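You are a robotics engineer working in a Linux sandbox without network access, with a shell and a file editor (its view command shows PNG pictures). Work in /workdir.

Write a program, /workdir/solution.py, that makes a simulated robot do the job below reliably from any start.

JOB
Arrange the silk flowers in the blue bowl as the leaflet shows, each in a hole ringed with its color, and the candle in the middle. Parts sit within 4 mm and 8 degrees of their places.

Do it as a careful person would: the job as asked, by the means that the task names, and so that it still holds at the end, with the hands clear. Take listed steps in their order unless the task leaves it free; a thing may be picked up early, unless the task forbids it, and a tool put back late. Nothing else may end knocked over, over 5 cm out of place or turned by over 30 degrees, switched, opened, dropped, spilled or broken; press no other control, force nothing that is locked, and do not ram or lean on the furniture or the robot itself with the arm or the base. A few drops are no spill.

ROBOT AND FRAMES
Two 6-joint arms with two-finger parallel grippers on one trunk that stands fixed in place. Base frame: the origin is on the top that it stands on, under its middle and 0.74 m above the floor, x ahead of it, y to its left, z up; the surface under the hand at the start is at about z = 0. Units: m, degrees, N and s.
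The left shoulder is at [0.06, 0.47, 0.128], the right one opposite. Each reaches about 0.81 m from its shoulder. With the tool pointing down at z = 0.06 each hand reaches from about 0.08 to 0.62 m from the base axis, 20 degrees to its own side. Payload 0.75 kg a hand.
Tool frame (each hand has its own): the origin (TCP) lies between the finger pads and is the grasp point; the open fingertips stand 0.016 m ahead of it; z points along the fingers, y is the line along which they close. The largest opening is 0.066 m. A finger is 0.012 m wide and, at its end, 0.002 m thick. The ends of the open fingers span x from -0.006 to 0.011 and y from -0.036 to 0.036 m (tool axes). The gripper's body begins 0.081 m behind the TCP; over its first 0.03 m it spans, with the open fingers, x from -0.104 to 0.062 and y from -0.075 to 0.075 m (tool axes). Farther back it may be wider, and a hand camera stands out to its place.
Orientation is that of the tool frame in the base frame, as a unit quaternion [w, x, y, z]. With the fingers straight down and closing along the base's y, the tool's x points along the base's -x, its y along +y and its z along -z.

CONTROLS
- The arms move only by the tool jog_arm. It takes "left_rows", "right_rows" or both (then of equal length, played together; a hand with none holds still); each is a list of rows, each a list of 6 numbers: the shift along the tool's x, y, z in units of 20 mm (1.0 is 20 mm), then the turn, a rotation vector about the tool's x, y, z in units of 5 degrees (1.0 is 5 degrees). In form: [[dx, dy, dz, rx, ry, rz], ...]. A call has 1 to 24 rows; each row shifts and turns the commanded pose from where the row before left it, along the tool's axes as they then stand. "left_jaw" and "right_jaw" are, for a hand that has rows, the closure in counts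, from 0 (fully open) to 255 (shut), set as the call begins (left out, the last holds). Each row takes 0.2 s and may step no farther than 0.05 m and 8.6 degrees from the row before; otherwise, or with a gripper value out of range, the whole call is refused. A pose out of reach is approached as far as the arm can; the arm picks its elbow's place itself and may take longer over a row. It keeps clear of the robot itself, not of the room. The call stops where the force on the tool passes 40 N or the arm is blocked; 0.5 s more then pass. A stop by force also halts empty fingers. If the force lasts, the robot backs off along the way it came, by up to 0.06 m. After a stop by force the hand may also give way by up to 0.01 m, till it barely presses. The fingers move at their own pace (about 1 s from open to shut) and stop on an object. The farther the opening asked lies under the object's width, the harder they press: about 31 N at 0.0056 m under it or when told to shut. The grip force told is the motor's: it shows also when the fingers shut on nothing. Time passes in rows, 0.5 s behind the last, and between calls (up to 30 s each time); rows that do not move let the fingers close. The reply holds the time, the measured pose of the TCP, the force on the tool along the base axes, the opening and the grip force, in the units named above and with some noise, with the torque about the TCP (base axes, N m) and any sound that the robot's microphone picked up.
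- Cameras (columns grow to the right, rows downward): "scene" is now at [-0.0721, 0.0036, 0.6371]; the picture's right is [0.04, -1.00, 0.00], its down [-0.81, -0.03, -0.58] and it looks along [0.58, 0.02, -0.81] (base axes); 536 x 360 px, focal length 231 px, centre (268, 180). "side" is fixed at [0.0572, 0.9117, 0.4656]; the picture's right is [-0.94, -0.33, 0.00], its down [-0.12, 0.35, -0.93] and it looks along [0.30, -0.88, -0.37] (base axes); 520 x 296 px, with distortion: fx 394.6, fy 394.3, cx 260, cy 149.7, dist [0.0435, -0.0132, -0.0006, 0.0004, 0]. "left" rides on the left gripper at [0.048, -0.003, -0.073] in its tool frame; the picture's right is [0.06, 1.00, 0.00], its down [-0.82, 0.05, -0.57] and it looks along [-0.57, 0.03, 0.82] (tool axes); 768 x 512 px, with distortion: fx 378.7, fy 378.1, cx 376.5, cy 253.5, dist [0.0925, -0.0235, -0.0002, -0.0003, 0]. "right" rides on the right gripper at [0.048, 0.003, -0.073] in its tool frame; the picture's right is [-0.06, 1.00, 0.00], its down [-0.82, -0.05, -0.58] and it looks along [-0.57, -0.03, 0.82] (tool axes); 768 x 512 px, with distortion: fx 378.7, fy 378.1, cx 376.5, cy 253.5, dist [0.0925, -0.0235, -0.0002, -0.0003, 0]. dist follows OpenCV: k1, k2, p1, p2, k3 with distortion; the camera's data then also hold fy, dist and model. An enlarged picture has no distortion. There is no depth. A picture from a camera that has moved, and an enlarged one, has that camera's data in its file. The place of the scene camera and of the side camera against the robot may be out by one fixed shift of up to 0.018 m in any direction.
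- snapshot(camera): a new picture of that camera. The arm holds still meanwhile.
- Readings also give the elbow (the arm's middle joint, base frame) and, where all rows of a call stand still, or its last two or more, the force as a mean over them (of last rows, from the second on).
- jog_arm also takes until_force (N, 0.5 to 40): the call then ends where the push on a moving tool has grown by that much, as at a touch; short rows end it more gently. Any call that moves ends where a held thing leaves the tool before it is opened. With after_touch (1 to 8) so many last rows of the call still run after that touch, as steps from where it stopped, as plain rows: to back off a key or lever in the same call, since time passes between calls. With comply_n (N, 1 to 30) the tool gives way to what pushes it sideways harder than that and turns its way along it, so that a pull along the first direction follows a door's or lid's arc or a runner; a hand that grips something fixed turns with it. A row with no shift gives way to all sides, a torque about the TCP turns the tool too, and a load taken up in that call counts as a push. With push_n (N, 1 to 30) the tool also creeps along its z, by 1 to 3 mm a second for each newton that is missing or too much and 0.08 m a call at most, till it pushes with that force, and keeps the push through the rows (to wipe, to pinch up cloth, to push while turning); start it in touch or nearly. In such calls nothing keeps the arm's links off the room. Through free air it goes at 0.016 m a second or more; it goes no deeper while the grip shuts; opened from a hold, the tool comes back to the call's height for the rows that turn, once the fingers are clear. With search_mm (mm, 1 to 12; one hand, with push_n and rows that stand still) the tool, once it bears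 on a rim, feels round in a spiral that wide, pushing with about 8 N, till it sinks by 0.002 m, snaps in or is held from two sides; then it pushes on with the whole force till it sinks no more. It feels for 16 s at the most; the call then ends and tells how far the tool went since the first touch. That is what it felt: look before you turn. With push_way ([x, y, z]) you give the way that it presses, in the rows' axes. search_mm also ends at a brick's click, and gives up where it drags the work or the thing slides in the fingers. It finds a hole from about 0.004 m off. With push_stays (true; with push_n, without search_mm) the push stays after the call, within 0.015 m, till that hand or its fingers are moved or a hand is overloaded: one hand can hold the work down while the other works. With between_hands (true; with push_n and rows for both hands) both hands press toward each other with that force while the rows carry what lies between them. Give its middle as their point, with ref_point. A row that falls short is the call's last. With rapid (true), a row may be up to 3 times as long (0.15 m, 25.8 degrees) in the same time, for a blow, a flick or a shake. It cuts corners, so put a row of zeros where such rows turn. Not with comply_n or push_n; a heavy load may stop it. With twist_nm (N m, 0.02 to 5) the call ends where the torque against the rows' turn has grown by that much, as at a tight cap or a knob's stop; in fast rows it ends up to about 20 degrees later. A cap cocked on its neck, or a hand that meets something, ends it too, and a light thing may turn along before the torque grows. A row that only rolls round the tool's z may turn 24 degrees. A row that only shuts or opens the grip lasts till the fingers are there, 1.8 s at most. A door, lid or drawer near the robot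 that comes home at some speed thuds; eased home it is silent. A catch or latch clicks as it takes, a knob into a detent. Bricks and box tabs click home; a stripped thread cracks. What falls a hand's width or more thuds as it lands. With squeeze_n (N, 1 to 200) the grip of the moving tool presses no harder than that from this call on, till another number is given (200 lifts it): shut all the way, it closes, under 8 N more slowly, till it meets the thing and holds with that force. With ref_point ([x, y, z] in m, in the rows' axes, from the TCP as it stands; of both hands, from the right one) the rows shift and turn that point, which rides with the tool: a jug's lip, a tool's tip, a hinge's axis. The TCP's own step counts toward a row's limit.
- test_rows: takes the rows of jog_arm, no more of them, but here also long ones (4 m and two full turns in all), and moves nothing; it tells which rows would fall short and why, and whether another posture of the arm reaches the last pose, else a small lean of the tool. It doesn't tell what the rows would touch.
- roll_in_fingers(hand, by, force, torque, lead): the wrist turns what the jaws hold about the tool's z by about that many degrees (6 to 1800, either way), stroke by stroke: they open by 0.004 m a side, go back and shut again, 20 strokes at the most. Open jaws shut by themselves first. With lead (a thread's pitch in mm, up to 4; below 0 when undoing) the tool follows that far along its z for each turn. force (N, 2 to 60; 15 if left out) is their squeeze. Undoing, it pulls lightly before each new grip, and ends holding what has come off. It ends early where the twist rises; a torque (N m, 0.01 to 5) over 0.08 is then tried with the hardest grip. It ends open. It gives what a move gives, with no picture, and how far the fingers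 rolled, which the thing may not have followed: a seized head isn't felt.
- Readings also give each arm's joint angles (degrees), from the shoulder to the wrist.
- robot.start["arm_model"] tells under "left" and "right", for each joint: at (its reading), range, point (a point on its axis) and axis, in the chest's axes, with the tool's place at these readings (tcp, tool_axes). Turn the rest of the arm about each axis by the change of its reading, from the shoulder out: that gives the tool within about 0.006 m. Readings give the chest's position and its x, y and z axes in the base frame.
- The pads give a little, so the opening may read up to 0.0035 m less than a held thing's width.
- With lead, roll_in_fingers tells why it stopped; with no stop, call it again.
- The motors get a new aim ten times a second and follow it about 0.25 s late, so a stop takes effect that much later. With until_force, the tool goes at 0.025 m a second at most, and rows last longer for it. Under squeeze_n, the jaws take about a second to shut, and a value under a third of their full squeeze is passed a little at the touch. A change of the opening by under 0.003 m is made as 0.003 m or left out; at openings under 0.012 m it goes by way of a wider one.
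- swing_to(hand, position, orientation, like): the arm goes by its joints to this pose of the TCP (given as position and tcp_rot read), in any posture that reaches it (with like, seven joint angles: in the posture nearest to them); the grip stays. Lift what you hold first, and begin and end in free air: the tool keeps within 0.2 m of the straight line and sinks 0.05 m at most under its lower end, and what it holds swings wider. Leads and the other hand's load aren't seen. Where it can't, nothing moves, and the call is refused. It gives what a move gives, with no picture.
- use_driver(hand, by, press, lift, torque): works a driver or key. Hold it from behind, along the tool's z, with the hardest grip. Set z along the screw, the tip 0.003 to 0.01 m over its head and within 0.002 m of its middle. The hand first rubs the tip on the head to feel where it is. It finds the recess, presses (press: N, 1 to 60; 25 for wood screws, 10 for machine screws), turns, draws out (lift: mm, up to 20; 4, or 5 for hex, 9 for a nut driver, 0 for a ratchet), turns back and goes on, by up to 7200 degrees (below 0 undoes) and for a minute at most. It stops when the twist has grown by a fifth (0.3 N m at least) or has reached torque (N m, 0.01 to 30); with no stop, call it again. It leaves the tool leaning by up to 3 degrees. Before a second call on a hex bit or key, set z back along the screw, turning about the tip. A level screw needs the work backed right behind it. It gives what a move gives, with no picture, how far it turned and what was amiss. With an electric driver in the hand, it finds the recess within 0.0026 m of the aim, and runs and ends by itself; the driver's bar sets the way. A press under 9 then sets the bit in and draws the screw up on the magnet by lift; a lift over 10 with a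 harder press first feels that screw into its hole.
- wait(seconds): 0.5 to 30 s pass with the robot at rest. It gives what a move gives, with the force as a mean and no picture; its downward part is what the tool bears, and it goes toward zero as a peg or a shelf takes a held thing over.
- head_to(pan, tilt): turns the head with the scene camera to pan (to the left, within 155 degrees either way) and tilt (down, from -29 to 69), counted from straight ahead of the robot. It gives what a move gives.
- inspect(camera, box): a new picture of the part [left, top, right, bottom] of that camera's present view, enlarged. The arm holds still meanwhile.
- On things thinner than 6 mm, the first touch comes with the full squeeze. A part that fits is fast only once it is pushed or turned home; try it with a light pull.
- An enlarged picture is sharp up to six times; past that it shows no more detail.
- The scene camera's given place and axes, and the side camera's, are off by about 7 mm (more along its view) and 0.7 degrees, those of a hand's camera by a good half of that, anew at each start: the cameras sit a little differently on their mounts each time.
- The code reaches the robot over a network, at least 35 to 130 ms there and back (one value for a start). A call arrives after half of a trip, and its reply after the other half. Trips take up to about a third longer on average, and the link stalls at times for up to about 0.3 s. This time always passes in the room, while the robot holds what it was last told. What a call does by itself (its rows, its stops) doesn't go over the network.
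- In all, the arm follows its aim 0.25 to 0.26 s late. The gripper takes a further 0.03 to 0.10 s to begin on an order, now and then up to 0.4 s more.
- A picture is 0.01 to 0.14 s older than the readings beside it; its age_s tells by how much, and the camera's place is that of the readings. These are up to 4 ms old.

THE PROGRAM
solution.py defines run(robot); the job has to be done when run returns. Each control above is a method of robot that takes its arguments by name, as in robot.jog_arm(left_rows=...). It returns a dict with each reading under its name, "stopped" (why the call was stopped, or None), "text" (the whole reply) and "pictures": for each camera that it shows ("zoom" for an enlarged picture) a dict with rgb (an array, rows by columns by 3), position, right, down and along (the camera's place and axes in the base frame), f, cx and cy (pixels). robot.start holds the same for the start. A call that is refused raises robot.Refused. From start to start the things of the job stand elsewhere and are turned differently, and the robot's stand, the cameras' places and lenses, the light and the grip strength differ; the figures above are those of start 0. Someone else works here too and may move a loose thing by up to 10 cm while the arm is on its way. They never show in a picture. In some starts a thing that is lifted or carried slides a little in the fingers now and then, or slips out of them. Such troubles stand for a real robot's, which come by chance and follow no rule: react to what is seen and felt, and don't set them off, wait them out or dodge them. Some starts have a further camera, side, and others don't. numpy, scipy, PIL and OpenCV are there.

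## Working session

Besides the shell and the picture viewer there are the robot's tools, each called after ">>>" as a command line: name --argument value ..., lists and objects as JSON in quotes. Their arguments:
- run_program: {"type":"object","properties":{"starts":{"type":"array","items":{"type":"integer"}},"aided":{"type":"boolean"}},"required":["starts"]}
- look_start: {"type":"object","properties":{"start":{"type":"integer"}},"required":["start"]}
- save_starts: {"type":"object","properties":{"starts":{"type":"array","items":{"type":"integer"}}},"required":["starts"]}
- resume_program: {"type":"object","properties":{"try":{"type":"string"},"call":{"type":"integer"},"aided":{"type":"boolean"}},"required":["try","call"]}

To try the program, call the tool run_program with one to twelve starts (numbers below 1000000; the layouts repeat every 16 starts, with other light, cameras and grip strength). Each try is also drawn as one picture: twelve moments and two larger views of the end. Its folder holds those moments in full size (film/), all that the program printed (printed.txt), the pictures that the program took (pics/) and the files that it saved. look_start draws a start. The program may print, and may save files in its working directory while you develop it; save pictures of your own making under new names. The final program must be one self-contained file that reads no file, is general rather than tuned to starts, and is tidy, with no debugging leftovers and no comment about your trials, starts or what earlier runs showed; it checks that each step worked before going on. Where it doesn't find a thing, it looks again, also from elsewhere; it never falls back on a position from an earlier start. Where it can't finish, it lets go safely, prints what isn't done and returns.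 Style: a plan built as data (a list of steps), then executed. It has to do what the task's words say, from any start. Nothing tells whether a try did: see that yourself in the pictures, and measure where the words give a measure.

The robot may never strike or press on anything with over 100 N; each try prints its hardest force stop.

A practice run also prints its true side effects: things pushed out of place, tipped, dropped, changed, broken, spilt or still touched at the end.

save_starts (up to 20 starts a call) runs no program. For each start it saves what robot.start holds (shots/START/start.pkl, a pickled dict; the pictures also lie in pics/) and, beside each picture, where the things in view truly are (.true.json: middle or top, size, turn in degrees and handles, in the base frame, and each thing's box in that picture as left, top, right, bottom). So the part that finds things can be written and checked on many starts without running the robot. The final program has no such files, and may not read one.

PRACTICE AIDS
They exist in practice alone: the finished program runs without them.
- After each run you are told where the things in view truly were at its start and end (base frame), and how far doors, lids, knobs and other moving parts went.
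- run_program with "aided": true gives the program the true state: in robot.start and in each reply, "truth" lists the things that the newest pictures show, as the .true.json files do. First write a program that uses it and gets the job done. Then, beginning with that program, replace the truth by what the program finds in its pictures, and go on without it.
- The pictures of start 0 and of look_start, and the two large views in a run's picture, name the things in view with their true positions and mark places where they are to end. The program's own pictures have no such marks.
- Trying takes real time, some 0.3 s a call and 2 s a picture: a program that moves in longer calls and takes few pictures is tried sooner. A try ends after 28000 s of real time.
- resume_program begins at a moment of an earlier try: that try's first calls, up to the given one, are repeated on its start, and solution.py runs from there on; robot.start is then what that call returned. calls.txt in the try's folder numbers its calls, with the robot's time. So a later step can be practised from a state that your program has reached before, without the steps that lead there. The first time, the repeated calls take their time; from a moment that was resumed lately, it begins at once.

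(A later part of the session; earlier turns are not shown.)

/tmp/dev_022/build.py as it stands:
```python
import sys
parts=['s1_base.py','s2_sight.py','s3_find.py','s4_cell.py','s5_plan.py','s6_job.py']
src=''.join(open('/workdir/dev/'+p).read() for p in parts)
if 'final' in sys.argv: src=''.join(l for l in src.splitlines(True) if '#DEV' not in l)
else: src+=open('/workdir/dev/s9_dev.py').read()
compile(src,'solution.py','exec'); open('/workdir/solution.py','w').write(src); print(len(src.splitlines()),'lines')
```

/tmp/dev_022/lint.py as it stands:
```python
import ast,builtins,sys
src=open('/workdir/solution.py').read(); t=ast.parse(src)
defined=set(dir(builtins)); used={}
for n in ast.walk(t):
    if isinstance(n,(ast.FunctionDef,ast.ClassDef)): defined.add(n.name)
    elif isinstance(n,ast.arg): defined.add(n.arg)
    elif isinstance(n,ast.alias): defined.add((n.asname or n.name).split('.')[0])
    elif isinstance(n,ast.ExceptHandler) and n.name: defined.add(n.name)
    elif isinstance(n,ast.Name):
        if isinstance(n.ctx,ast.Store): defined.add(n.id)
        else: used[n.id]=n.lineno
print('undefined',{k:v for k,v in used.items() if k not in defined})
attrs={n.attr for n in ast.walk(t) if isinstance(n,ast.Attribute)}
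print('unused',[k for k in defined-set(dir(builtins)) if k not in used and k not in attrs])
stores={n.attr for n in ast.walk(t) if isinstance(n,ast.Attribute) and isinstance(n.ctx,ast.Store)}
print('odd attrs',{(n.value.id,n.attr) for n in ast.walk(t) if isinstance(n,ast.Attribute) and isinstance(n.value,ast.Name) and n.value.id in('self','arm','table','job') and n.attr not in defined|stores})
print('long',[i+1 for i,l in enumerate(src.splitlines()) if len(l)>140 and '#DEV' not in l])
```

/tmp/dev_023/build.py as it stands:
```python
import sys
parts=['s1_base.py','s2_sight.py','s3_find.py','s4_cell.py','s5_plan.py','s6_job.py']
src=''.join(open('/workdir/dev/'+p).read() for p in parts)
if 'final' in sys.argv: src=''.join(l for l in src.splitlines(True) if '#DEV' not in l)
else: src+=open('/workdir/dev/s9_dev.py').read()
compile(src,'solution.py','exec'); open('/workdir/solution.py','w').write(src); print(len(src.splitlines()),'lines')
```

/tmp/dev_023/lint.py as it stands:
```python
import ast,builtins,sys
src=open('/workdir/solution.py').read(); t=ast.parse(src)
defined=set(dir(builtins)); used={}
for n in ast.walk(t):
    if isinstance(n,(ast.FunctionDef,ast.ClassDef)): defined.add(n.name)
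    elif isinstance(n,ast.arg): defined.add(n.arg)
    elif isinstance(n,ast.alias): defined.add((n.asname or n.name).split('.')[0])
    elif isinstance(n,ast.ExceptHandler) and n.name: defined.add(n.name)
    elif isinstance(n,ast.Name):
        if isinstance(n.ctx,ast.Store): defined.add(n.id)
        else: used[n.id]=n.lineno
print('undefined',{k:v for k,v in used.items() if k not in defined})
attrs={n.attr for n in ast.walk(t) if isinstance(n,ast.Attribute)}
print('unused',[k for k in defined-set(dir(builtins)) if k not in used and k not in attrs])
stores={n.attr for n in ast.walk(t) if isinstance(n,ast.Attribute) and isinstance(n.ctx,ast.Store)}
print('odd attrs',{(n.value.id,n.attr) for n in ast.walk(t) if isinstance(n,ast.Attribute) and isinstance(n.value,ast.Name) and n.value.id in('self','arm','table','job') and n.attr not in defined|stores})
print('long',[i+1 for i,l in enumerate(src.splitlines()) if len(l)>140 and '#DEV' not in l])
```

View /tmp/a.png

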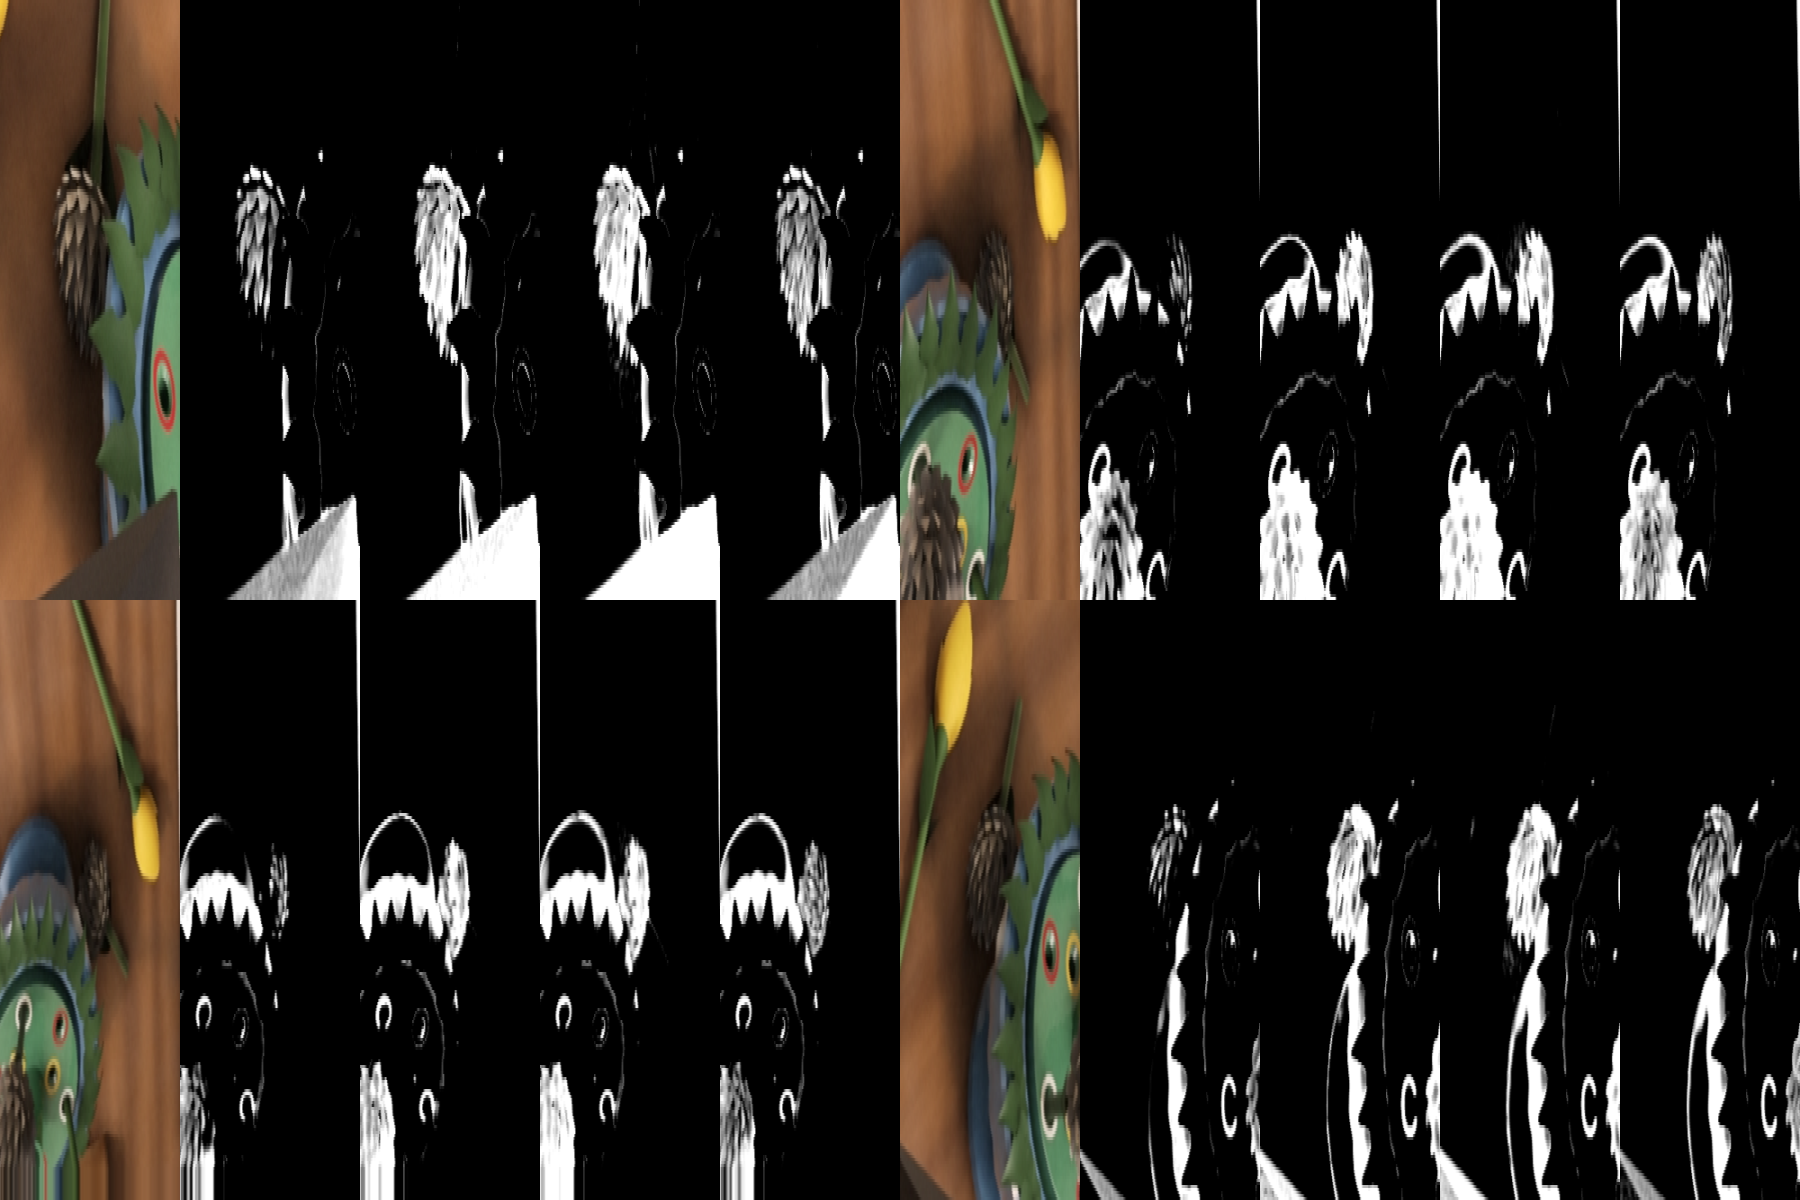

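```bash
cd /workdir/dev; python build.py final; python lint.py; cmp /workdir/solution.py /tmp/final_025.py && echo same; wc -l s*.py; cat s2_sight.py
```

```text
2106 lines
undefined {}
unused ['run', '_']
odd attrs set()
long []
same
   632 s1_base.py
   259 s2_sight.py
   346 s3_find.py
   314 s4_cell.py
   242 s5_plan.py
   351 s6_job.py
    58 s9_dev.py
     8 sheet.py
  2210 total


# ---------------------------------------------------------------- cameras and their calibration

def given_frame(picture):
    return pose(np.array([picture["right"], picture["down"], picture["along"]]).T, picture["position"])


def tones(rgb):
    """Red over green, green over blue and brightness, all as logarithms."""
    red, green, blue = np.moveaxis(np.log(cv2.GaussianBlur(rgb.astype(np.float32), (0, 0), 0.7) + 6), -1, 0)
    return np.stack([red - green, green - blue, (red + green + blue) / 3], -1)


def table_tone(rgb):
    tone = tones(rgb)
    return np.median(tone[np.all((tone > (0.22, 0.2, 3.7)) & (tone < (0.65, 0.6, 5.2)), -1)], 0)


def ramp(values, none, full):
    return np.clip((values - none) / (full - none), 0, 1)


# Each colour is the least of its conditions on the tones, which are counted from those of the table's wood.
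COLOURS = {
    "green": lambda a, b, light: (ramp(a, -0.22, -0.48), ramp(b - a, 0.2, 0.5)),
    "red": lambda a, b, light: (ramp(a - b, 0.45, 0.8),),
    "yellow": lambda a, b, light: (ramp(b, 0.28, 0.42), ramp(a, -0.42, -0.3), ramp(light, -0.9, -0.5)),
    "white": lambda a, b, light: (ramp(abs(a + b + 0.68), 0.38, 0.18), ramp(abs(b - a), 0.2, 0.1), ramp(light, -0.9, -0.5)),
    "ivory": lambda a, b, light: (ramp(abs(a + 0.3), 0.18, 0.1), ramp(b, 0.15, 0.05), ramp(b, -0.33, -0.27), ramp(light, 0, 0.3)),
    "pine": lambda a, b, light: (ramp(b - a + light / 4, 0.07, 0.14), ramp(a, -0.28, -0.22), ramp(abs(b - 0.04), 0.2, 0.14)),
    "blue": lambda a, b, light: (ramp(a + b, -0.85, -1.05),),
    "light": lambda a, b, light: (light,),
}


class Camera:
    def __init__(self, robot, name, arm=None):
        self.robot, self.name, self.arm = robot, name, arm
        self.error = np.zeros(6)    # true mount against the given one
        picture = robot.start["pictures"][name]
        self.mount = inverse(arm.read_pose) @ given_frame(picture) if arm else None
        self.half_field = 0.44 * np.array(picture["rgb"].shape[1::-1]) / picture["f"]
        self.table_tone = table_tone(picture["rgb"])

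    def locate(self, given, offset=None, error=None):
        """True frames of the camera for the frames that the robot gave."""
        if self.arm:
            q = self.arm.backward(given @ inverse(self.mount))
            given = self.arm.forward(q + (self.arm.offset if offset is None else offset)) @ self.mount
        return given @ nudge(self.error if error is None else error)

    def snapshot(self, blockers):
        return View(self, self.robot.snapshot(camera=self.name)["pictures"][self.name], blockers)

    def enlarge(self, whole, points, blockers):
        """Enlarged picture of that part of the whole view in which the points lie."""
        pixels = whole.project(points)[0]
        half = whole.size / 2 * np.clip((np.ptp(pixels, axis=0) / whole.size).max(), 1 / 6, 1)
        middle = np.clip((pixels.max(0) + pixels.min(0)) / 2, half, whole.size - half)
        box = np.r_[middle - half, middle + half].round(1).tolist()
        return View(self, self.robot.inspect(camera=self.name, box=box)["pictures"]["zoom"], blockers)


class View:
    """A picture, the place that it was taken from and the solids that block parts of it."""

    def __init__(self, camera, picture, blockers):
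        self.camera, self.rgb, self.given, self.blockers = camera, picture["rgb"], given_frame(picture), blockers
        self.size = np.array(self.rgb.shape[1::-1])
        self.focal = np.array([picture["f"], picture.get("fy", picture["f"])])
        self.centre = np.array([picture["cx"], picture["cy"]]) - 0.5
        self.bend = picture.get("dist", (0.0, 0.0))[:2]
        self.frame = camera.locate(self.given)
        self.maps = {}
        self.call = STATE['calls']  #DEV

    @property
    def eye(self):
        return self.frame[:3, 3]

    def seen_from(self, frame):
        """The same view with the camera's place counted in that frame."""
        view = copy(self)
        view.free_depth, view.frame = self.free_depth, inverse(frame) @ self.frame
        return view

    def stretch(self, flat):
        square = flat[..., :1] ** 2 + flat[..., 1:] ** 2
        return 1 + square * (self.bend[0] + square * self.bend[1])

    def project(self, points):
        """Pixels and depths of the points."""
        local = (points - self.eye) @ self.frame[:3, :3]
        flat = np.clip(local[..., :2] / np.maximum(local[..., 2:], 1e-4), -1.5, 1.5)
        return flat * self.stretch(flat) * self.focal + self.centre, local[..., 2]

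    def sample(self, image, points):
        """Values of the image at the points, zero outside it, and the depths of the points."""
        pixels, depths = self.project(points)
        rows = np.resize(pixels.astype(np.float32), (depths.size // 1024 + 1, 1024, 2))
        values = cv2.remap(image, rows, None, cv2.INTER_LINEAR).reshape((-1,) + image.shape[2:])
        return values[:depths.size].reshape(depths.shape + image.shape[2:]), depths

    @cached_property
    def tones(self):
        return np.moveaxis(tones(self.rgb) - self.camera.table_tone, -1, 0)

    @cached_property
    def free_depth(self):
        """How deep the camera sees at each pixel."""
        columns, rows = np.meshgrid(*[np.arange(1.5, n, 4) for n in self.size])
        bent = (np.stack([columns, rows], -1) - self.centre) / self.focal
        flat = bent / self.stretch(bent / self.stretch(bent))
        rays = unit(np.dstack([flat, np.ones(rows.shape)]))
        depth = ranges(self.eye, rays @ self.frame[:3, :3].T, self.blockers) * rays[..., 2]
        return cv2.resize(depth.astype(np.float32), self.size, interpolation=cv2.INTER_NEAREST)

    def colour(self, name, points, spot=0.0):
        """How much of the colour each point shows, and whether it is in sight.

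        With a spot size, how much more of the colour there is round the point than further off.
        """
        if (name, spot) not in self.maps:
            image = np.min(COLOURS[name](*self.tones), 0)
            if spot:
                blur = spot * self.focal[0] * 0.85 / self.eye[2]
                image = cv2.GaussianBlur(image, (0, 0), blur) - cv2.blur(image, (int(9 * blur) | 1,) * 2)
            self.maps[name, spot] = np.dstack([image, self.free_depth])
        values, depths = self.sample(self.maps[name, spot], points)
        return values[..., 0], (depths > 0.02) & (depths < values[..., 1] + 0.004)


def plane(frame, half, step):
    """Square raster in the frame's x-y plane, rows along y."""
    line = np.arange(-round(half / step), round(half / step) + 1) * step
    x, y = np.meshgrid(line, line)
    return apply(frame, np.stack([x, y, 0 * x], -1))


RING_PLACES = np.array([hole.frame()[:3, 3] for hole in RINGED_HOLES])
RING_REDNESS = np.array([{MUM: -1, ROSE: 1, TULIP: 0}[hole.kind] for hole in RINGED_HOLES])


def ring_maps(view, frame, half, step):
    """How much each place on the frame's plane looks like the middle of a ring, and how red that ring is."""
    rgb = view.sample(view.rgb.astype(np.float32), plane(frame, half + 0.011, step))[0] + 15
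    redness = np.log(rgb[..., 0] / rgb[..., 1])
    radius = norm(plane(pose(), 0.011, step))
    ring = (np.clip((radius - RING_INNER) / step + 0.5, 0, 1) * np.clip((RING_OUTER - radius) / step + 0.5, 0, 1)).astype(np.float32)
    mask = ((radius > 0.004) & (radius < 0.0108)).astype(np.float32)
    match = np.nan_to_num(cv2.matchTemplate(redness, ring, cv2.TM_CCOEFF_NORMED, mask=mask), posinf=0, neginf=0)
    return np.where(np.abs(match) > 1, 0, match), cv2.matchTemplate(redness, ring / ring.sum(), cv2.TM_CCORR)


def match_rings(view, frog, reach, turn):
    """Score and places of the ring pattern that fits best within that reach and turn (degrees) of the frog."""
    step, spare = 0.001, 50
    match, redness = ring_maps(view, frog, reach + spare * step, step)
    match = cv2.dilate(match, np.ones((3, 3)))
    maps = {sign: match + 0.2 * sign * np.clip(redness, 0, 0.8) * (match > 0.4) for sign in (-1, 0, 1)}
    size, best = len(match) - 2 * spare, (-np.inf, None)
    for angle, scale in zip(*grid(np.radians(np.arange(-turn, turn + 1, 2)), (0.94, 0.97, 1.0, 1.03, 1.06))):
        places = RING_PLACES @ rot_z(angle).T * scale
        cells = np.round(places[:, :2] / step).astype(int) + spare
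        total = sum(maps[sign][y:y + size, x:x + size] for (x, y), sign in zip(cells, RING_REDNESS))
        row, column = np.unravel_index(total.argmax(), total.shape)
        if total[row, column] > best[0]:
            best = total[row, column], apply(frog, places + (np.array([column, row, size // 2]) - size // 2) * step)
    return best


@dataclass(eq=False)
class Sighting:
    """The rings that a view shows: their numbers and the rays to them in the camera's frame."""
    view: View
    rings: np.ndarray
    rays: np.ndarray

    def misses(self, camera_frame, frog):
        local = apply(inverse(camera_frame) @ frog, RING_PLACES[self.rings])
        return (local - self.rays * local[:, 2:])[:, :2].ravel()

    def miss(self, frog):
        return np.sqrt(np.mean(self.misses(self.view.frame, frog) ** 2))


def sight_rings(view, frog, reach, turn):
    step, rings, rays = 0.00025, [], []
    for number, place in enumerate(match_rings(view, frog, reach, turn)[1]):
        frame = pose(frog[:3, :3], place)
        match = ring_maps(view, frame, 0.003, step)[0]
        row, column = np.unravel_index(match.argmax(), match.shape)
        if match.max() > 0.6 and 0 < min(row, column) and max(row, column) < len(match) - 1:
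            peak = [at + (a - c) / (2 * (a - 2 * b + c) - 1e-9) for at, (a, b, c) in
                    ((column, match[row, column - 1:column + 2]), (row, match[row - 1:row + 2, column]))]
            local = apply(inverse(view.frame) @ frame, [np.r_[np.array(peak) - len(match) // 2, 0] * step])[0]
            rings.append(number)
            rays.append(local / local[2])
    return Sighting(view, np.array(rings, int), np.reshape(rays, (-1, 3)))


RING_NOISE = 0.0003
FLAT_SPREAD = np.array([0.05, 0.05, 0.0005, 0.002, 0.002, 0.5])    # how well a frog that stands on something is known


def fit_frog(sightings, frog, spread=FLAT_SPREAD):
    """Frame of the frog that fits the sightings, and the number of rings that agree with it."""
    def misses(x):
        return np.concatenate([s.misses(s.view.frame, frog @ nudge(x * spread)) for s in sightings]) / RING_NOISE

    x = least_squares(lambda x: np.r_[misses(x), x], np.zeros(6), loss="soft_l1").x
    return frog @ nudge(x * spread), int(np.sum(norm(misses(x).reshape(-1, 2)) < 4))


def levelled(frame, height):
    return pose(rot_z(np.arctan2(frame[1, 0], frame[0, 0])), [frame[0, 3], frame[1, 3], height])


@dataclass
class Stand:
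    """The frog standing level at one place, and the sightings of it there."""
    height: float
    frog: np.ndarray
    sightings: list


def calibrate(cameras, stands):
    """Fits the joint offsets, the camera mounts and the frog's frames to all sightings."""
    hand_spread, head_spread = np.r_[np.full(6, 0.03), np.full(3, 0.003), np.full(3, 0.006)], np.full(12, 0.011)
    spread = np.concatenate([hand_spread if c.arm else head_spread for c in cameras] + [FLAT_SPREAD] * len(stands))
    seen = [[(n, s) for n, stand in enumerate(stands) for s in stand.sightings if s.view.camera is c] for c in cameras]
    guesses = [levelled(stand.frog, stand.height) for stand in stands]

    def split(x):
        errors, moves = np.split(x * spread, [12 * len(cameras)])
        return errors.reshape(-1, 2, 6), [guess @ nudge(move) for guess, move in zip(guesses, moves.reshape(-1, 6))]

    def misses(x):
        errors, frogs = split(x)
        out = [x * RING_NOISE]
        for camera, error, pairs in zip(cameras, errors, seen):
            frames = camera.locate(np.reshape([s.view.given for _, s in pairs], (-1, 4, 4)), *error)
            out += [s.misses(frame, frogs[n]) for frame, (n, s) in zip(frames, pairs)]
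        return np.concatenate(out) / RING_NOISE

    errors, frogs = split(least_squares(misses, np.zeros(len(spread))).x)
    for camera, (offset, error), pairs in zip(cameras, errors, seen):
        camera.error = error
        if camera.arm:
            camera.arm.offset = offset
        for _, sighting in pairs:
            sighting.view.frame = camera.locate(sighting.view.given)
    for stand, frog in zip(stands, frogs):
        stand.frog = frog
    miss, stand, worst = max(((s.miss(stand.frog), stand, s) for stand in stands for s in stand.sightings), key=lambda m: m[0])
    if miss > 4 * RING_NOISE:
        stand.sightings.remove(worst)
        calibrate(cameras, stands)
```

```bash
cd /workdir/dev; cat s4_cell.py
```

```text
# ---------------------------------------------------------------- moving about and looking

HEAD_AIMS = ((0, 58), (14, 54), (-14, 54))    # pan and tilt: the usual aim of the head, then two others
ABOVE_FINGERS = np.radians(17)                # a hand camera looks at things this far above its picture's middle
LOOSE_SPREAD = np.array([0.02, 0.02, 0.02, 0.2, 0.2, 0.5])    # how well a frog is known that may be tilted
TILTS = [np.eye(3)] + [rot_z(turn) @ rot_y(tilt) @ rot_z(-turn) for tilt, turn in zip(*grid((0.17, 0.35), np.arange(8) * np.pi / 4))]


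class Cell:
    """The robot at its table. One arm works at a time while the other is parked."""

    def __init__(self, robot):
        self.robot, self.table = robot, Table()
        self.arms = [Arm(robot, "left"), Arm(robot, "right")]
        self.cameras = {arm: Camera(robot, arm.name, arm) for arm in self.arms}
        self.head = Camera(robot, "scene")
        self.overview = None
        self.stands = []

    def other(self, arm):
        return self.arms[arm is self.arms[0]]

    def nearest_arm(self):
        return min(self.arms, key=lambda arm: norm(arm.shoulder - self.table.frog[:3, 3]))

    def surroundings(self, arm):
        return ROBOT_SOLIDS + KEEP_OUT + self.other(arm).solids(PARKED, FULL_OPENING)

    def obstacles(self, arm):
        return self.table.solids() + self.surroundings(arm)

    def robot_blockers(self, camera):
        return ROBOT_SOLIDS + [solid for arm in self.arms for solid in (
            finger_solids(arm.tool, arm.opening) if arm is camera.arm else arm.solids(arm.q, arm.opening))]

    def follow_path(self, arm, goal):
        if arm.astray:
            arm.take_bearings()
        for margin in (0.035, 0.02, 0.01):
            path = find_path(arm, arm.q, goal, arm.hand(), self.obstacles(arm), margin)
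            if path:
                log('   path', arm.name, margin, len(path))  #DEV
                return arm.move(path, FAST if margin > 0.03 else BRISK, rests=1)
        raise Setback(f"the {arm.name} arm has no free way")

    def park(self, *arms):
        for arm in arms:
            if effort(arm.q, PARKED) > 0.15:
                self.follow_path(arm, PARKED)
                arm.lag = np.zeros(6)

    def travel(self, arm, goal):
        self.park(self.other(arm))
        self.follow_path(arm, goal)

    def viewpoints(self, arm, aims, points, distances, rises, count=4000):
        """Postures in which the arm's camera faces one of the aims; the camera's places; which points it sees."""
        camera = self.cameras[arm]
        back = direction(RNG.uniform(0, 2 * np.pi, count), np.radians(RNG.uniform(*rises, count)))
        eyes = RNG.choice(aims, count) + back * RNG.uniform(*distances, (count, 1))
        frames = frame_along(eyes, -back, (1, 0, 0)) @ pose(rot_z(RNG.uniform(0, 2 * np.pi, count)) @ rot_x(-ABOVE_FINGERS))
        q = arm.backward(frames @ inverse(camera.mount))
        keep = np.flatnonzero(joint_room(q) > 4)[:300]
        keep = keep[arm.clearance(q[keep], arm.hand(), self.obstacles(arm)) > 0.045]
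        q, eyes, local = q[keep], eyes[keep, None], apply(inverse(frames[keep]), points)
        seen = np.all(np.abs(local[..., :2]) < local[..., 2:] * camera.half_field, -1)
        seen &= ranges(np.zeros(3), unit(local), finger_solids(inverse(camera.mount), arm.opening)) == FAR
        seen &= ranges(eyes, unit(points - eyes), self.table.built_solids() + ROBOT_SOLIDS) > norm(local) - 0.012
        return q, eyes, seen

    def hand_view(self, arm, q=None):
        if q is not None:
            self.travel(arm, q)
        camera = self.cameras[arm]
        return camera.snapshot(self.robot_blockers(camera) + self.table.built_solids())

    def head_view(self, points, blockers=None):
        self.overview.frame = self.head.locate(self.overview.given)
        blockers = self.table.built_solids() if blockers is None else blockers
        return self.head.enlarge(self.overview, np.asarray(points), self.robot_blockers(self.head) + blockers)

    def two_views(self, arm, points, distances, rises):
        """Two views of the points from well apart, by the arm's camera."""
        middle = np.mean(points, 0)
        for further in (0.0, 0.1, 0.2):
            q, eyes, seen = self.viewpoints(arm, [middle], points, np.add(distances, (0, further)), rises)
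            if len(q) > 15:
                break
        if len(q) < 2:
            raise Setback(f"the {arm.name} arm has no place to look from")
        apart = angle_between(eyes - middle, eyes[:, 0] - middle)
        worth = 4 * seen.mean(-1) - 4 * norm(eyes[:, 0] - middle)
        worth = worth[:, None] + worth + 2 * ramp(apart, 0, 45) - 0.3 * (effort(q, arm.q)[:, None] + effort(q[:, None], q))
        return [self.hand_view(arm, q[n]) for n in np.unravel_index(worth.argmax(), worth.shape)]

    # ------------------------------------------------------------ the bowl, the leaflet, the holders and the frog

    def look_over(self):
        """Finds the bowl and the frog, then the leaflet and the holders."""
        self.park(*self.arms)
        table = self.table
        for pan, tilt in HEAD_AIMS:
            self.robot.head_to(pan=pan, tilt=tilt)
            self.overview = self.head.snapshot(self.robot_blockers(self.head))
            if self.find_bowl_and_frog():
                break
        else:
            raise Setback("the bowl and the frog are not both to be seen")
        taken = ROBOT_SOLIDS + table.bowl_solids() + frog_solids(table.frog)
        leaflet, fit = LEAFLET_OUTLINE.search(self.overview, np.arange(-40, 41, 4), taken)
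        table.leaflet = leaflet if fit > 0.5 else table.leaflet
        table.holders = find_holders(self.overview, taken + table.leaflet_solids(), table.holders)
        log('  leaflet', leaflet[:2, 3], fit, 'holders', [h.middle[:2] for h in table.holders])  #DEV

    def find_empty_bowl(self):
        bowl, fit = BOWL_OUTLINE.search(self.overview, [0], ROBOT_SOLIDS)
        log('  bowl', bowl[:2, 3], fit)  #DEV
        if fit > 0.5:
            self.table.bowl = bowl[:2, 3]
        return fit > 0.5

    def find_bowl_and_frog(self):
        table = self.table
        empty = not table.filled and self.find_empty_bowl()
        if self.stands and table.frog is not None and self.track_frog():
            return True
        frog = self.find_frog(FROG_OUTLINE, FROG_HEIGHT, [upright(table.bowl, 0, 0.1, 0.05)]) if empty else None
        if frog is None and self.stands:
            frog = self.find_frog(COLLAR_OUTLINE, SEATED_HEIGHT, [])
            if frog is not None and replace(table, frog=frog, bowl=frog[:2, 3]).frog_seated:
                table.bowl = frog[:2, 3]
        if frog is not None:
            table.frog = frog
        return frog is not None

    def frog_view(self, guess, reach):
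        return self.head_view(corners(guess[:3, 3], (0.05 + reach, 0.05 + reach, 0.01)))

    def find_frog(self, outline, height, taken):
        """The frog's frame, if its rings show near that height over one of the places where the outline fits best."""
        table = self.table
        turned = np.eye(3) if table.frog is None else levelled(table.frog, 0)[:3, :3]
        may_be_tilted = self.stands and not table.filled
        tilts, spread = (TILTS, LOOSE_SPREAD) if may_be_tilted else (TILTS[:1], FLAT_SPREAD)
        for _ in range(3):
            place = outline.search(self.overview, [0], ROBOT_SOLIDS + taken)[0][:3, 3] + UP * height
            view = self.frog_view(pose(position=place), 0.03)
            for tilt in tilts:
                frog = pose(tilt @ turned, place)
                for reach, turn in ((0.03, 60), (0.004, 4)):
                    frog, agreeing = fit_frog([sight_rings(view, frog, reach, turn)], frog, spread)
                log('  frog', place, frog[:3, 3], frog[:3, 2], agreeing)  #DEV
                if agreeing >= max(3, 7 - len(table.filled)):
                    return frog
            taken = taken + [upright(place, 0, 0.1, 0.01)]
        return None

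    def track_frog(self):
        """Follows a small shift of the frog, and of the bowl if it sits in it. Tells whether it is still about there."""
        table = self.table
        view = self.frog_view(table.frog, 0.03)
        frog, agreeing = fit_frog([sight_rings(view, table.frog, 0.01, 6)], table.frog)
        log('  track', agreeing, (frog - table.frog)[:3, 3] * 1000, (frog - table.frog)[1, 0].round(3))  #DEV
        if agreeing < (3 if table.filled else 5):
            shown = [head_shows(view, stick) for stick in table.placed()]
            return shown.count(True) >= max(3, 3 * shown.count(False))
        if norm(apply(frog, RING_PLACES) - apply(table.frog, RING_PLACES)).max() > 0.0008:
            table.bowl = frog[:2, 3] if table.frog_seated else table.bowl
            table.frog = frog
        return True

    def calibrate_on_frog(self, looks):
        """Looks at the frog from postures that differ much, and calibrates arms and cameras on all such looks."""
        self.park(*self.arms)
        table = self.table
        stand = Stand(SEATED_HEIGHT if table.frog_seated else FROG_HEIGHT, table.frog, [])

        def add(sighting):
            if len(sighting.rings) >= 4:
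                stand.sightings.append(sighting)
                calibrate([*self.cameras.values(), self.head], self.stands + [stand])
                table.frog = stand.frog
                table.bowl = stand.frog[:2, 3] if stand.height == SEATED_HEIGHT else table.bowl

        add(sight_rings(self.frog_view(table.frog, 0.02), table.frog, 0.02, 10))
        for arm in self.arms:
            q, eyes, seen = self.viewpoints(arm, [table.frog[:3, 3]], apply(table.frog, RING_PLACES * 1.2), (0.17, 0.42), (40, 88), 8000)
            q, chosen = q[seen.mean(-1) >= 0.85 * seen.mean(-1).max(initial=0.5)], [arm.q]
            while len(chosen) <= min(looks, len(q)):
                chosen.append(q[np.min([norm(q - c) for c in chosen[1:]] or [-effort(q, arm.q)], 0).argmax()])
            chosen = chosen[1:]
            while chosen:
                nearest = chosen.pop(int(np.argmin(effort(np.array(chosen), arm.q))))
                add(sight_rings(self.hand_view(arm, nearest), table.frog, 0.04, 10))
        self.park(*self.arms)
        log('  calibrated', [(s.view.camera.name[0], len(s.rings), round(s.miss(stand.frog) * 1000, 2)) for s in stand.sightings], table.frog[:3, 3], np.degrees([a.offset for a in self.arms]).round(1).tolist())  #DEV
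        if len(stand.sightings) <= looks or not self.track_frog() or norm((table.frog - stand.frog)[:3, 3]) > 0.002:
            raise Setback("the frog did not stay in sight at one place")
        self.stands.append(stand)

    # ------------------------------------------------------------ the flowers and the candle

    def survey(self, looks, rises=(60, 90)):
        """Finds all loose parts anew, with the head's camera and so many looks of each hand."""
        self.park(*self.arms)
        table = self.table
        xs, ys = (np.linspace(low, high, count) for low, high, count in zip(TABLE_LOW, TABLE_HIGH, (3, 4)))
        views = [self.head_view(np.stack(grid(xs[i:i + 2], ys[j:j + 2], (0, 0.06)), -1)) for i in range(2) for j in range(3)]
        points = np.stack(grid(np.arange(0.05, 0.72, 0.045), np.arange(-0.6, 0.64, 0.045), [0.02]), -1)
        points = points[gaps(points, table.fixed_solids() + ROBOT_SOLIDS) > 0.01]
        times = np.zeros(len(points))
        for arm in self.arms:
            own = (points[:, 1] - 0.02) * arm.sign < 0
            for _ in range(looks):
                q, eyes, seen = self.viewpoints(arm, points[own], points, (0.32, 0.45), rises)
                worth = np.sum(seen * 0.25 ** times * (0.3 + own) * np.minimum(0.42 / norm(points - eyes), 1) ** 3, -1)
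                best = np.argmax(worth / (1 + 0.1 * effort(q, arm.q)))
                views.append(self.hand_view(arm, q[best]))
                times += seen[best] * (norm(points - eyes[best]) < 0.6)
        dump(self, 'survey', views)  #DEV
        table.holders = [refine_holder(views, holder) for holder in table.holders]
        table.loose = [stick for kind in KINDS for stick in find_sticks(views, kind, table, len(table.empty(kind)), table.loose)]
        log_sticks(self, 'survey', table.loose)  #DEV

    def review_holes(self):
        """Brings the list of filled holes up to date."""
        table = self.table
        heads = np.array([seated(hole, table.frog).head for hole in HOLES])
        views = [self.head_view(corners(heads.mean(0), 0.09))] + self.two_views(self.nearest_arm(), heads, (0.26, 0.36), (25, 55))
        dump(self, 'review', views)  #DEV
        for hole in table.tried:
            verdicts = [head_shows(view, seated(hole, table.frog)) for view in views]
            log('  review', hole.kind.name, hole.bearing, verdicts, hole in table.filled)  #DEV
            if hole not in table.filled and verdicts.count(True) >= 2 and False not in verdicts:
                table.filled.append(hole)
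            elif hole in table.filled and verdicts.count(False) >= 2:
                table.filled.remove(hole)

    def look_closely(self, arm, stick):
        """The part as the arm's camera finds it from near by, where it was last seen or beside that."""
        kind, table = stick.kind, self.table
        views = self.two_views(arm, stick.at(np.linspace(0, kind.length, 8)) + 0.012 * UP, (0.18, 0.26), (40, 90))
        dump(self, 'close', views, stick)  #DEV
        before = table.holders  #DEV
        table.holders = [refine_holder(views, h) if gaps(stick.head, [h]) < 0.06 else h for h in table.holders]
        log_holders(before, table.holders)  #DEV
        found = find_sticks(views, kind, table, 3, [stick], stick.head[:2] - 0.13, stick.head[:2] + 0.13)
        log_sticks(self, 'close', found)  #DEV
        table.loose.remove(stick)
        if not found:
            raise Setback(f"the {kind.name} is not where it was seen")
        stick = grounded(min(found, key=lambda s: norm(s.head - stick.head)))
        table.loose = [s for s in table.loose if s.kind is not kind or norm(s.head - stick.head) > 0.025] + [stick]
        return stick

    def missing(self, stick, *looks):
        """Whether some of these looks show that the part is not at its place, and none that it is."""
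        verdicts = []
        for look in looks:
            verdicts += [head_shows(view, stick) for view in look()]
            if any(verdicts):
                return False
        return False in verdicts

    def quick_looks(self, arm, stick):
        """Looks at the part for which nothing has to move."""
        return lambda: [self.hand_view(arm)], lambda: [self.head_view(corners(stick.head, 0.05))]

    def showing_postures(self, arm, held, then):
        """Two postures in which the head's camera sees the held part's stem against the bare table, from two sides."""
        count, eye, frog = 6000, self.overview.eye, self.table.frog[:3, 3]
        tips = frog + direction(RNG.uniform(0, 2 * np.pi, count)) * RNG.uniform(0.06, 0.26, (count, 1))
        tips[:, 2] = RNG.uniform(0.09, 0.2, count)
        axes = direction(RNG.uniform(0, 2 * np.pi, count), np.radians(RNG.uniform(40, 90, count)))
        tools = frame_along(tips, axes, (1, 0, 0)) @ pose(rot_z(RNG.uniform(0, 2 * np.pi, count))) @ inverse(held.frame())
        stems = apply(tools, held.at(np.linspace(-0.005, held.kind.bare, 5)))
        behind = eye + (stems - eye) * (eye[2] - np.array([0.01, 0.04, 0.07]))[:, None, None, None] / (eye - stems)[..., 2:]
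        clutter = np.mean(gaps(behind, self.table.solids()).min(0) < 0.02, -1) + np.any(behind[0, ..., :2] > TABLE_HIGH, (1, 2))
        q = arm.backward(tools)
        keep = np.flatnonzero(joint_room(q) > 4)
        keep = keep[np.argsort(clutter[keep])[:400]]
        middles, radii = arm.balls(q[keep], hand_balls(arm.opening))
        in_the_way = (segment_distance(middles[:, None], eye, stems[keep][:, :4, None]) < radii + 0.008).any((1, 2))
        clutter[keep] += 0.5 * (segment_distance(middles, eye, frog) < radii + 0.03).any(-1)
        keep = keep[~in_the_way & (arm.clearance(q[keep], arm.hand(), self.obstacles(arm)) > 0.04)]
        if len(keep) < 2:
            raise Setback(f"the {held.kind.name} can't be shown to the camera")
        q, sight = q[keep], unit(tips[keep] - eye)
        across = (np.cross(axes[keep], sight)[:, None] @ tools[keep, :3, :3])[:, 0]
        worth = -4 * clutter[keep] - 3 * norm(tips[keep] - frog)
        worth = (worth[:, None] + worth + 4 * norm(np.cross(across[:, None], across))
                 - 0.3 * (effort(q, arm.q)[:, None] + effort(q[:, None], q) + 2 * effort(q, then)))
        return [q[n] for n in np.unravel_index(worth.argmax(), worth.shape)]

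    def measure_held(self, arm, hold, held, then):
        """The held part in the tool's frame, as the head's camera finds it."""
        kind = held.kind
        for _ in range(3):
            views = []
            for q in self.showing_postures(arm, held, then):
                self.travel(arm, q)
                view = self.head_view(corners(apply(arm.tool, [held.at(kind.length / 2)])[0], 0.4 * kind.length))
                views.append(view.seen_from(arm.tool))
            found = fit_held(views, held, hold.at, hold.point)
            dump(self, 'held', views, held)  #DEV
            log('  in hand', 'turned', angle_between(found.axis, held.axis).round(1), 'grip', ((found.at(hold.at) - hold.point) * 1000).round(1), 'fit', found.fit, 'axis', found.axis)  #DEV
            log_sticks(self, 'held', [found.moved(arm.tool)])  #DEV
            if arm.opening < EMPTY:
                break
            if found.fit[1] > 0.2 and all(stick_evidence([view], kind, found.tip, found.axis)[0, 0] > 3 for view in views):
                return found
        raise Setback(f"the {kind.name} is not to be seen in the hand")
```

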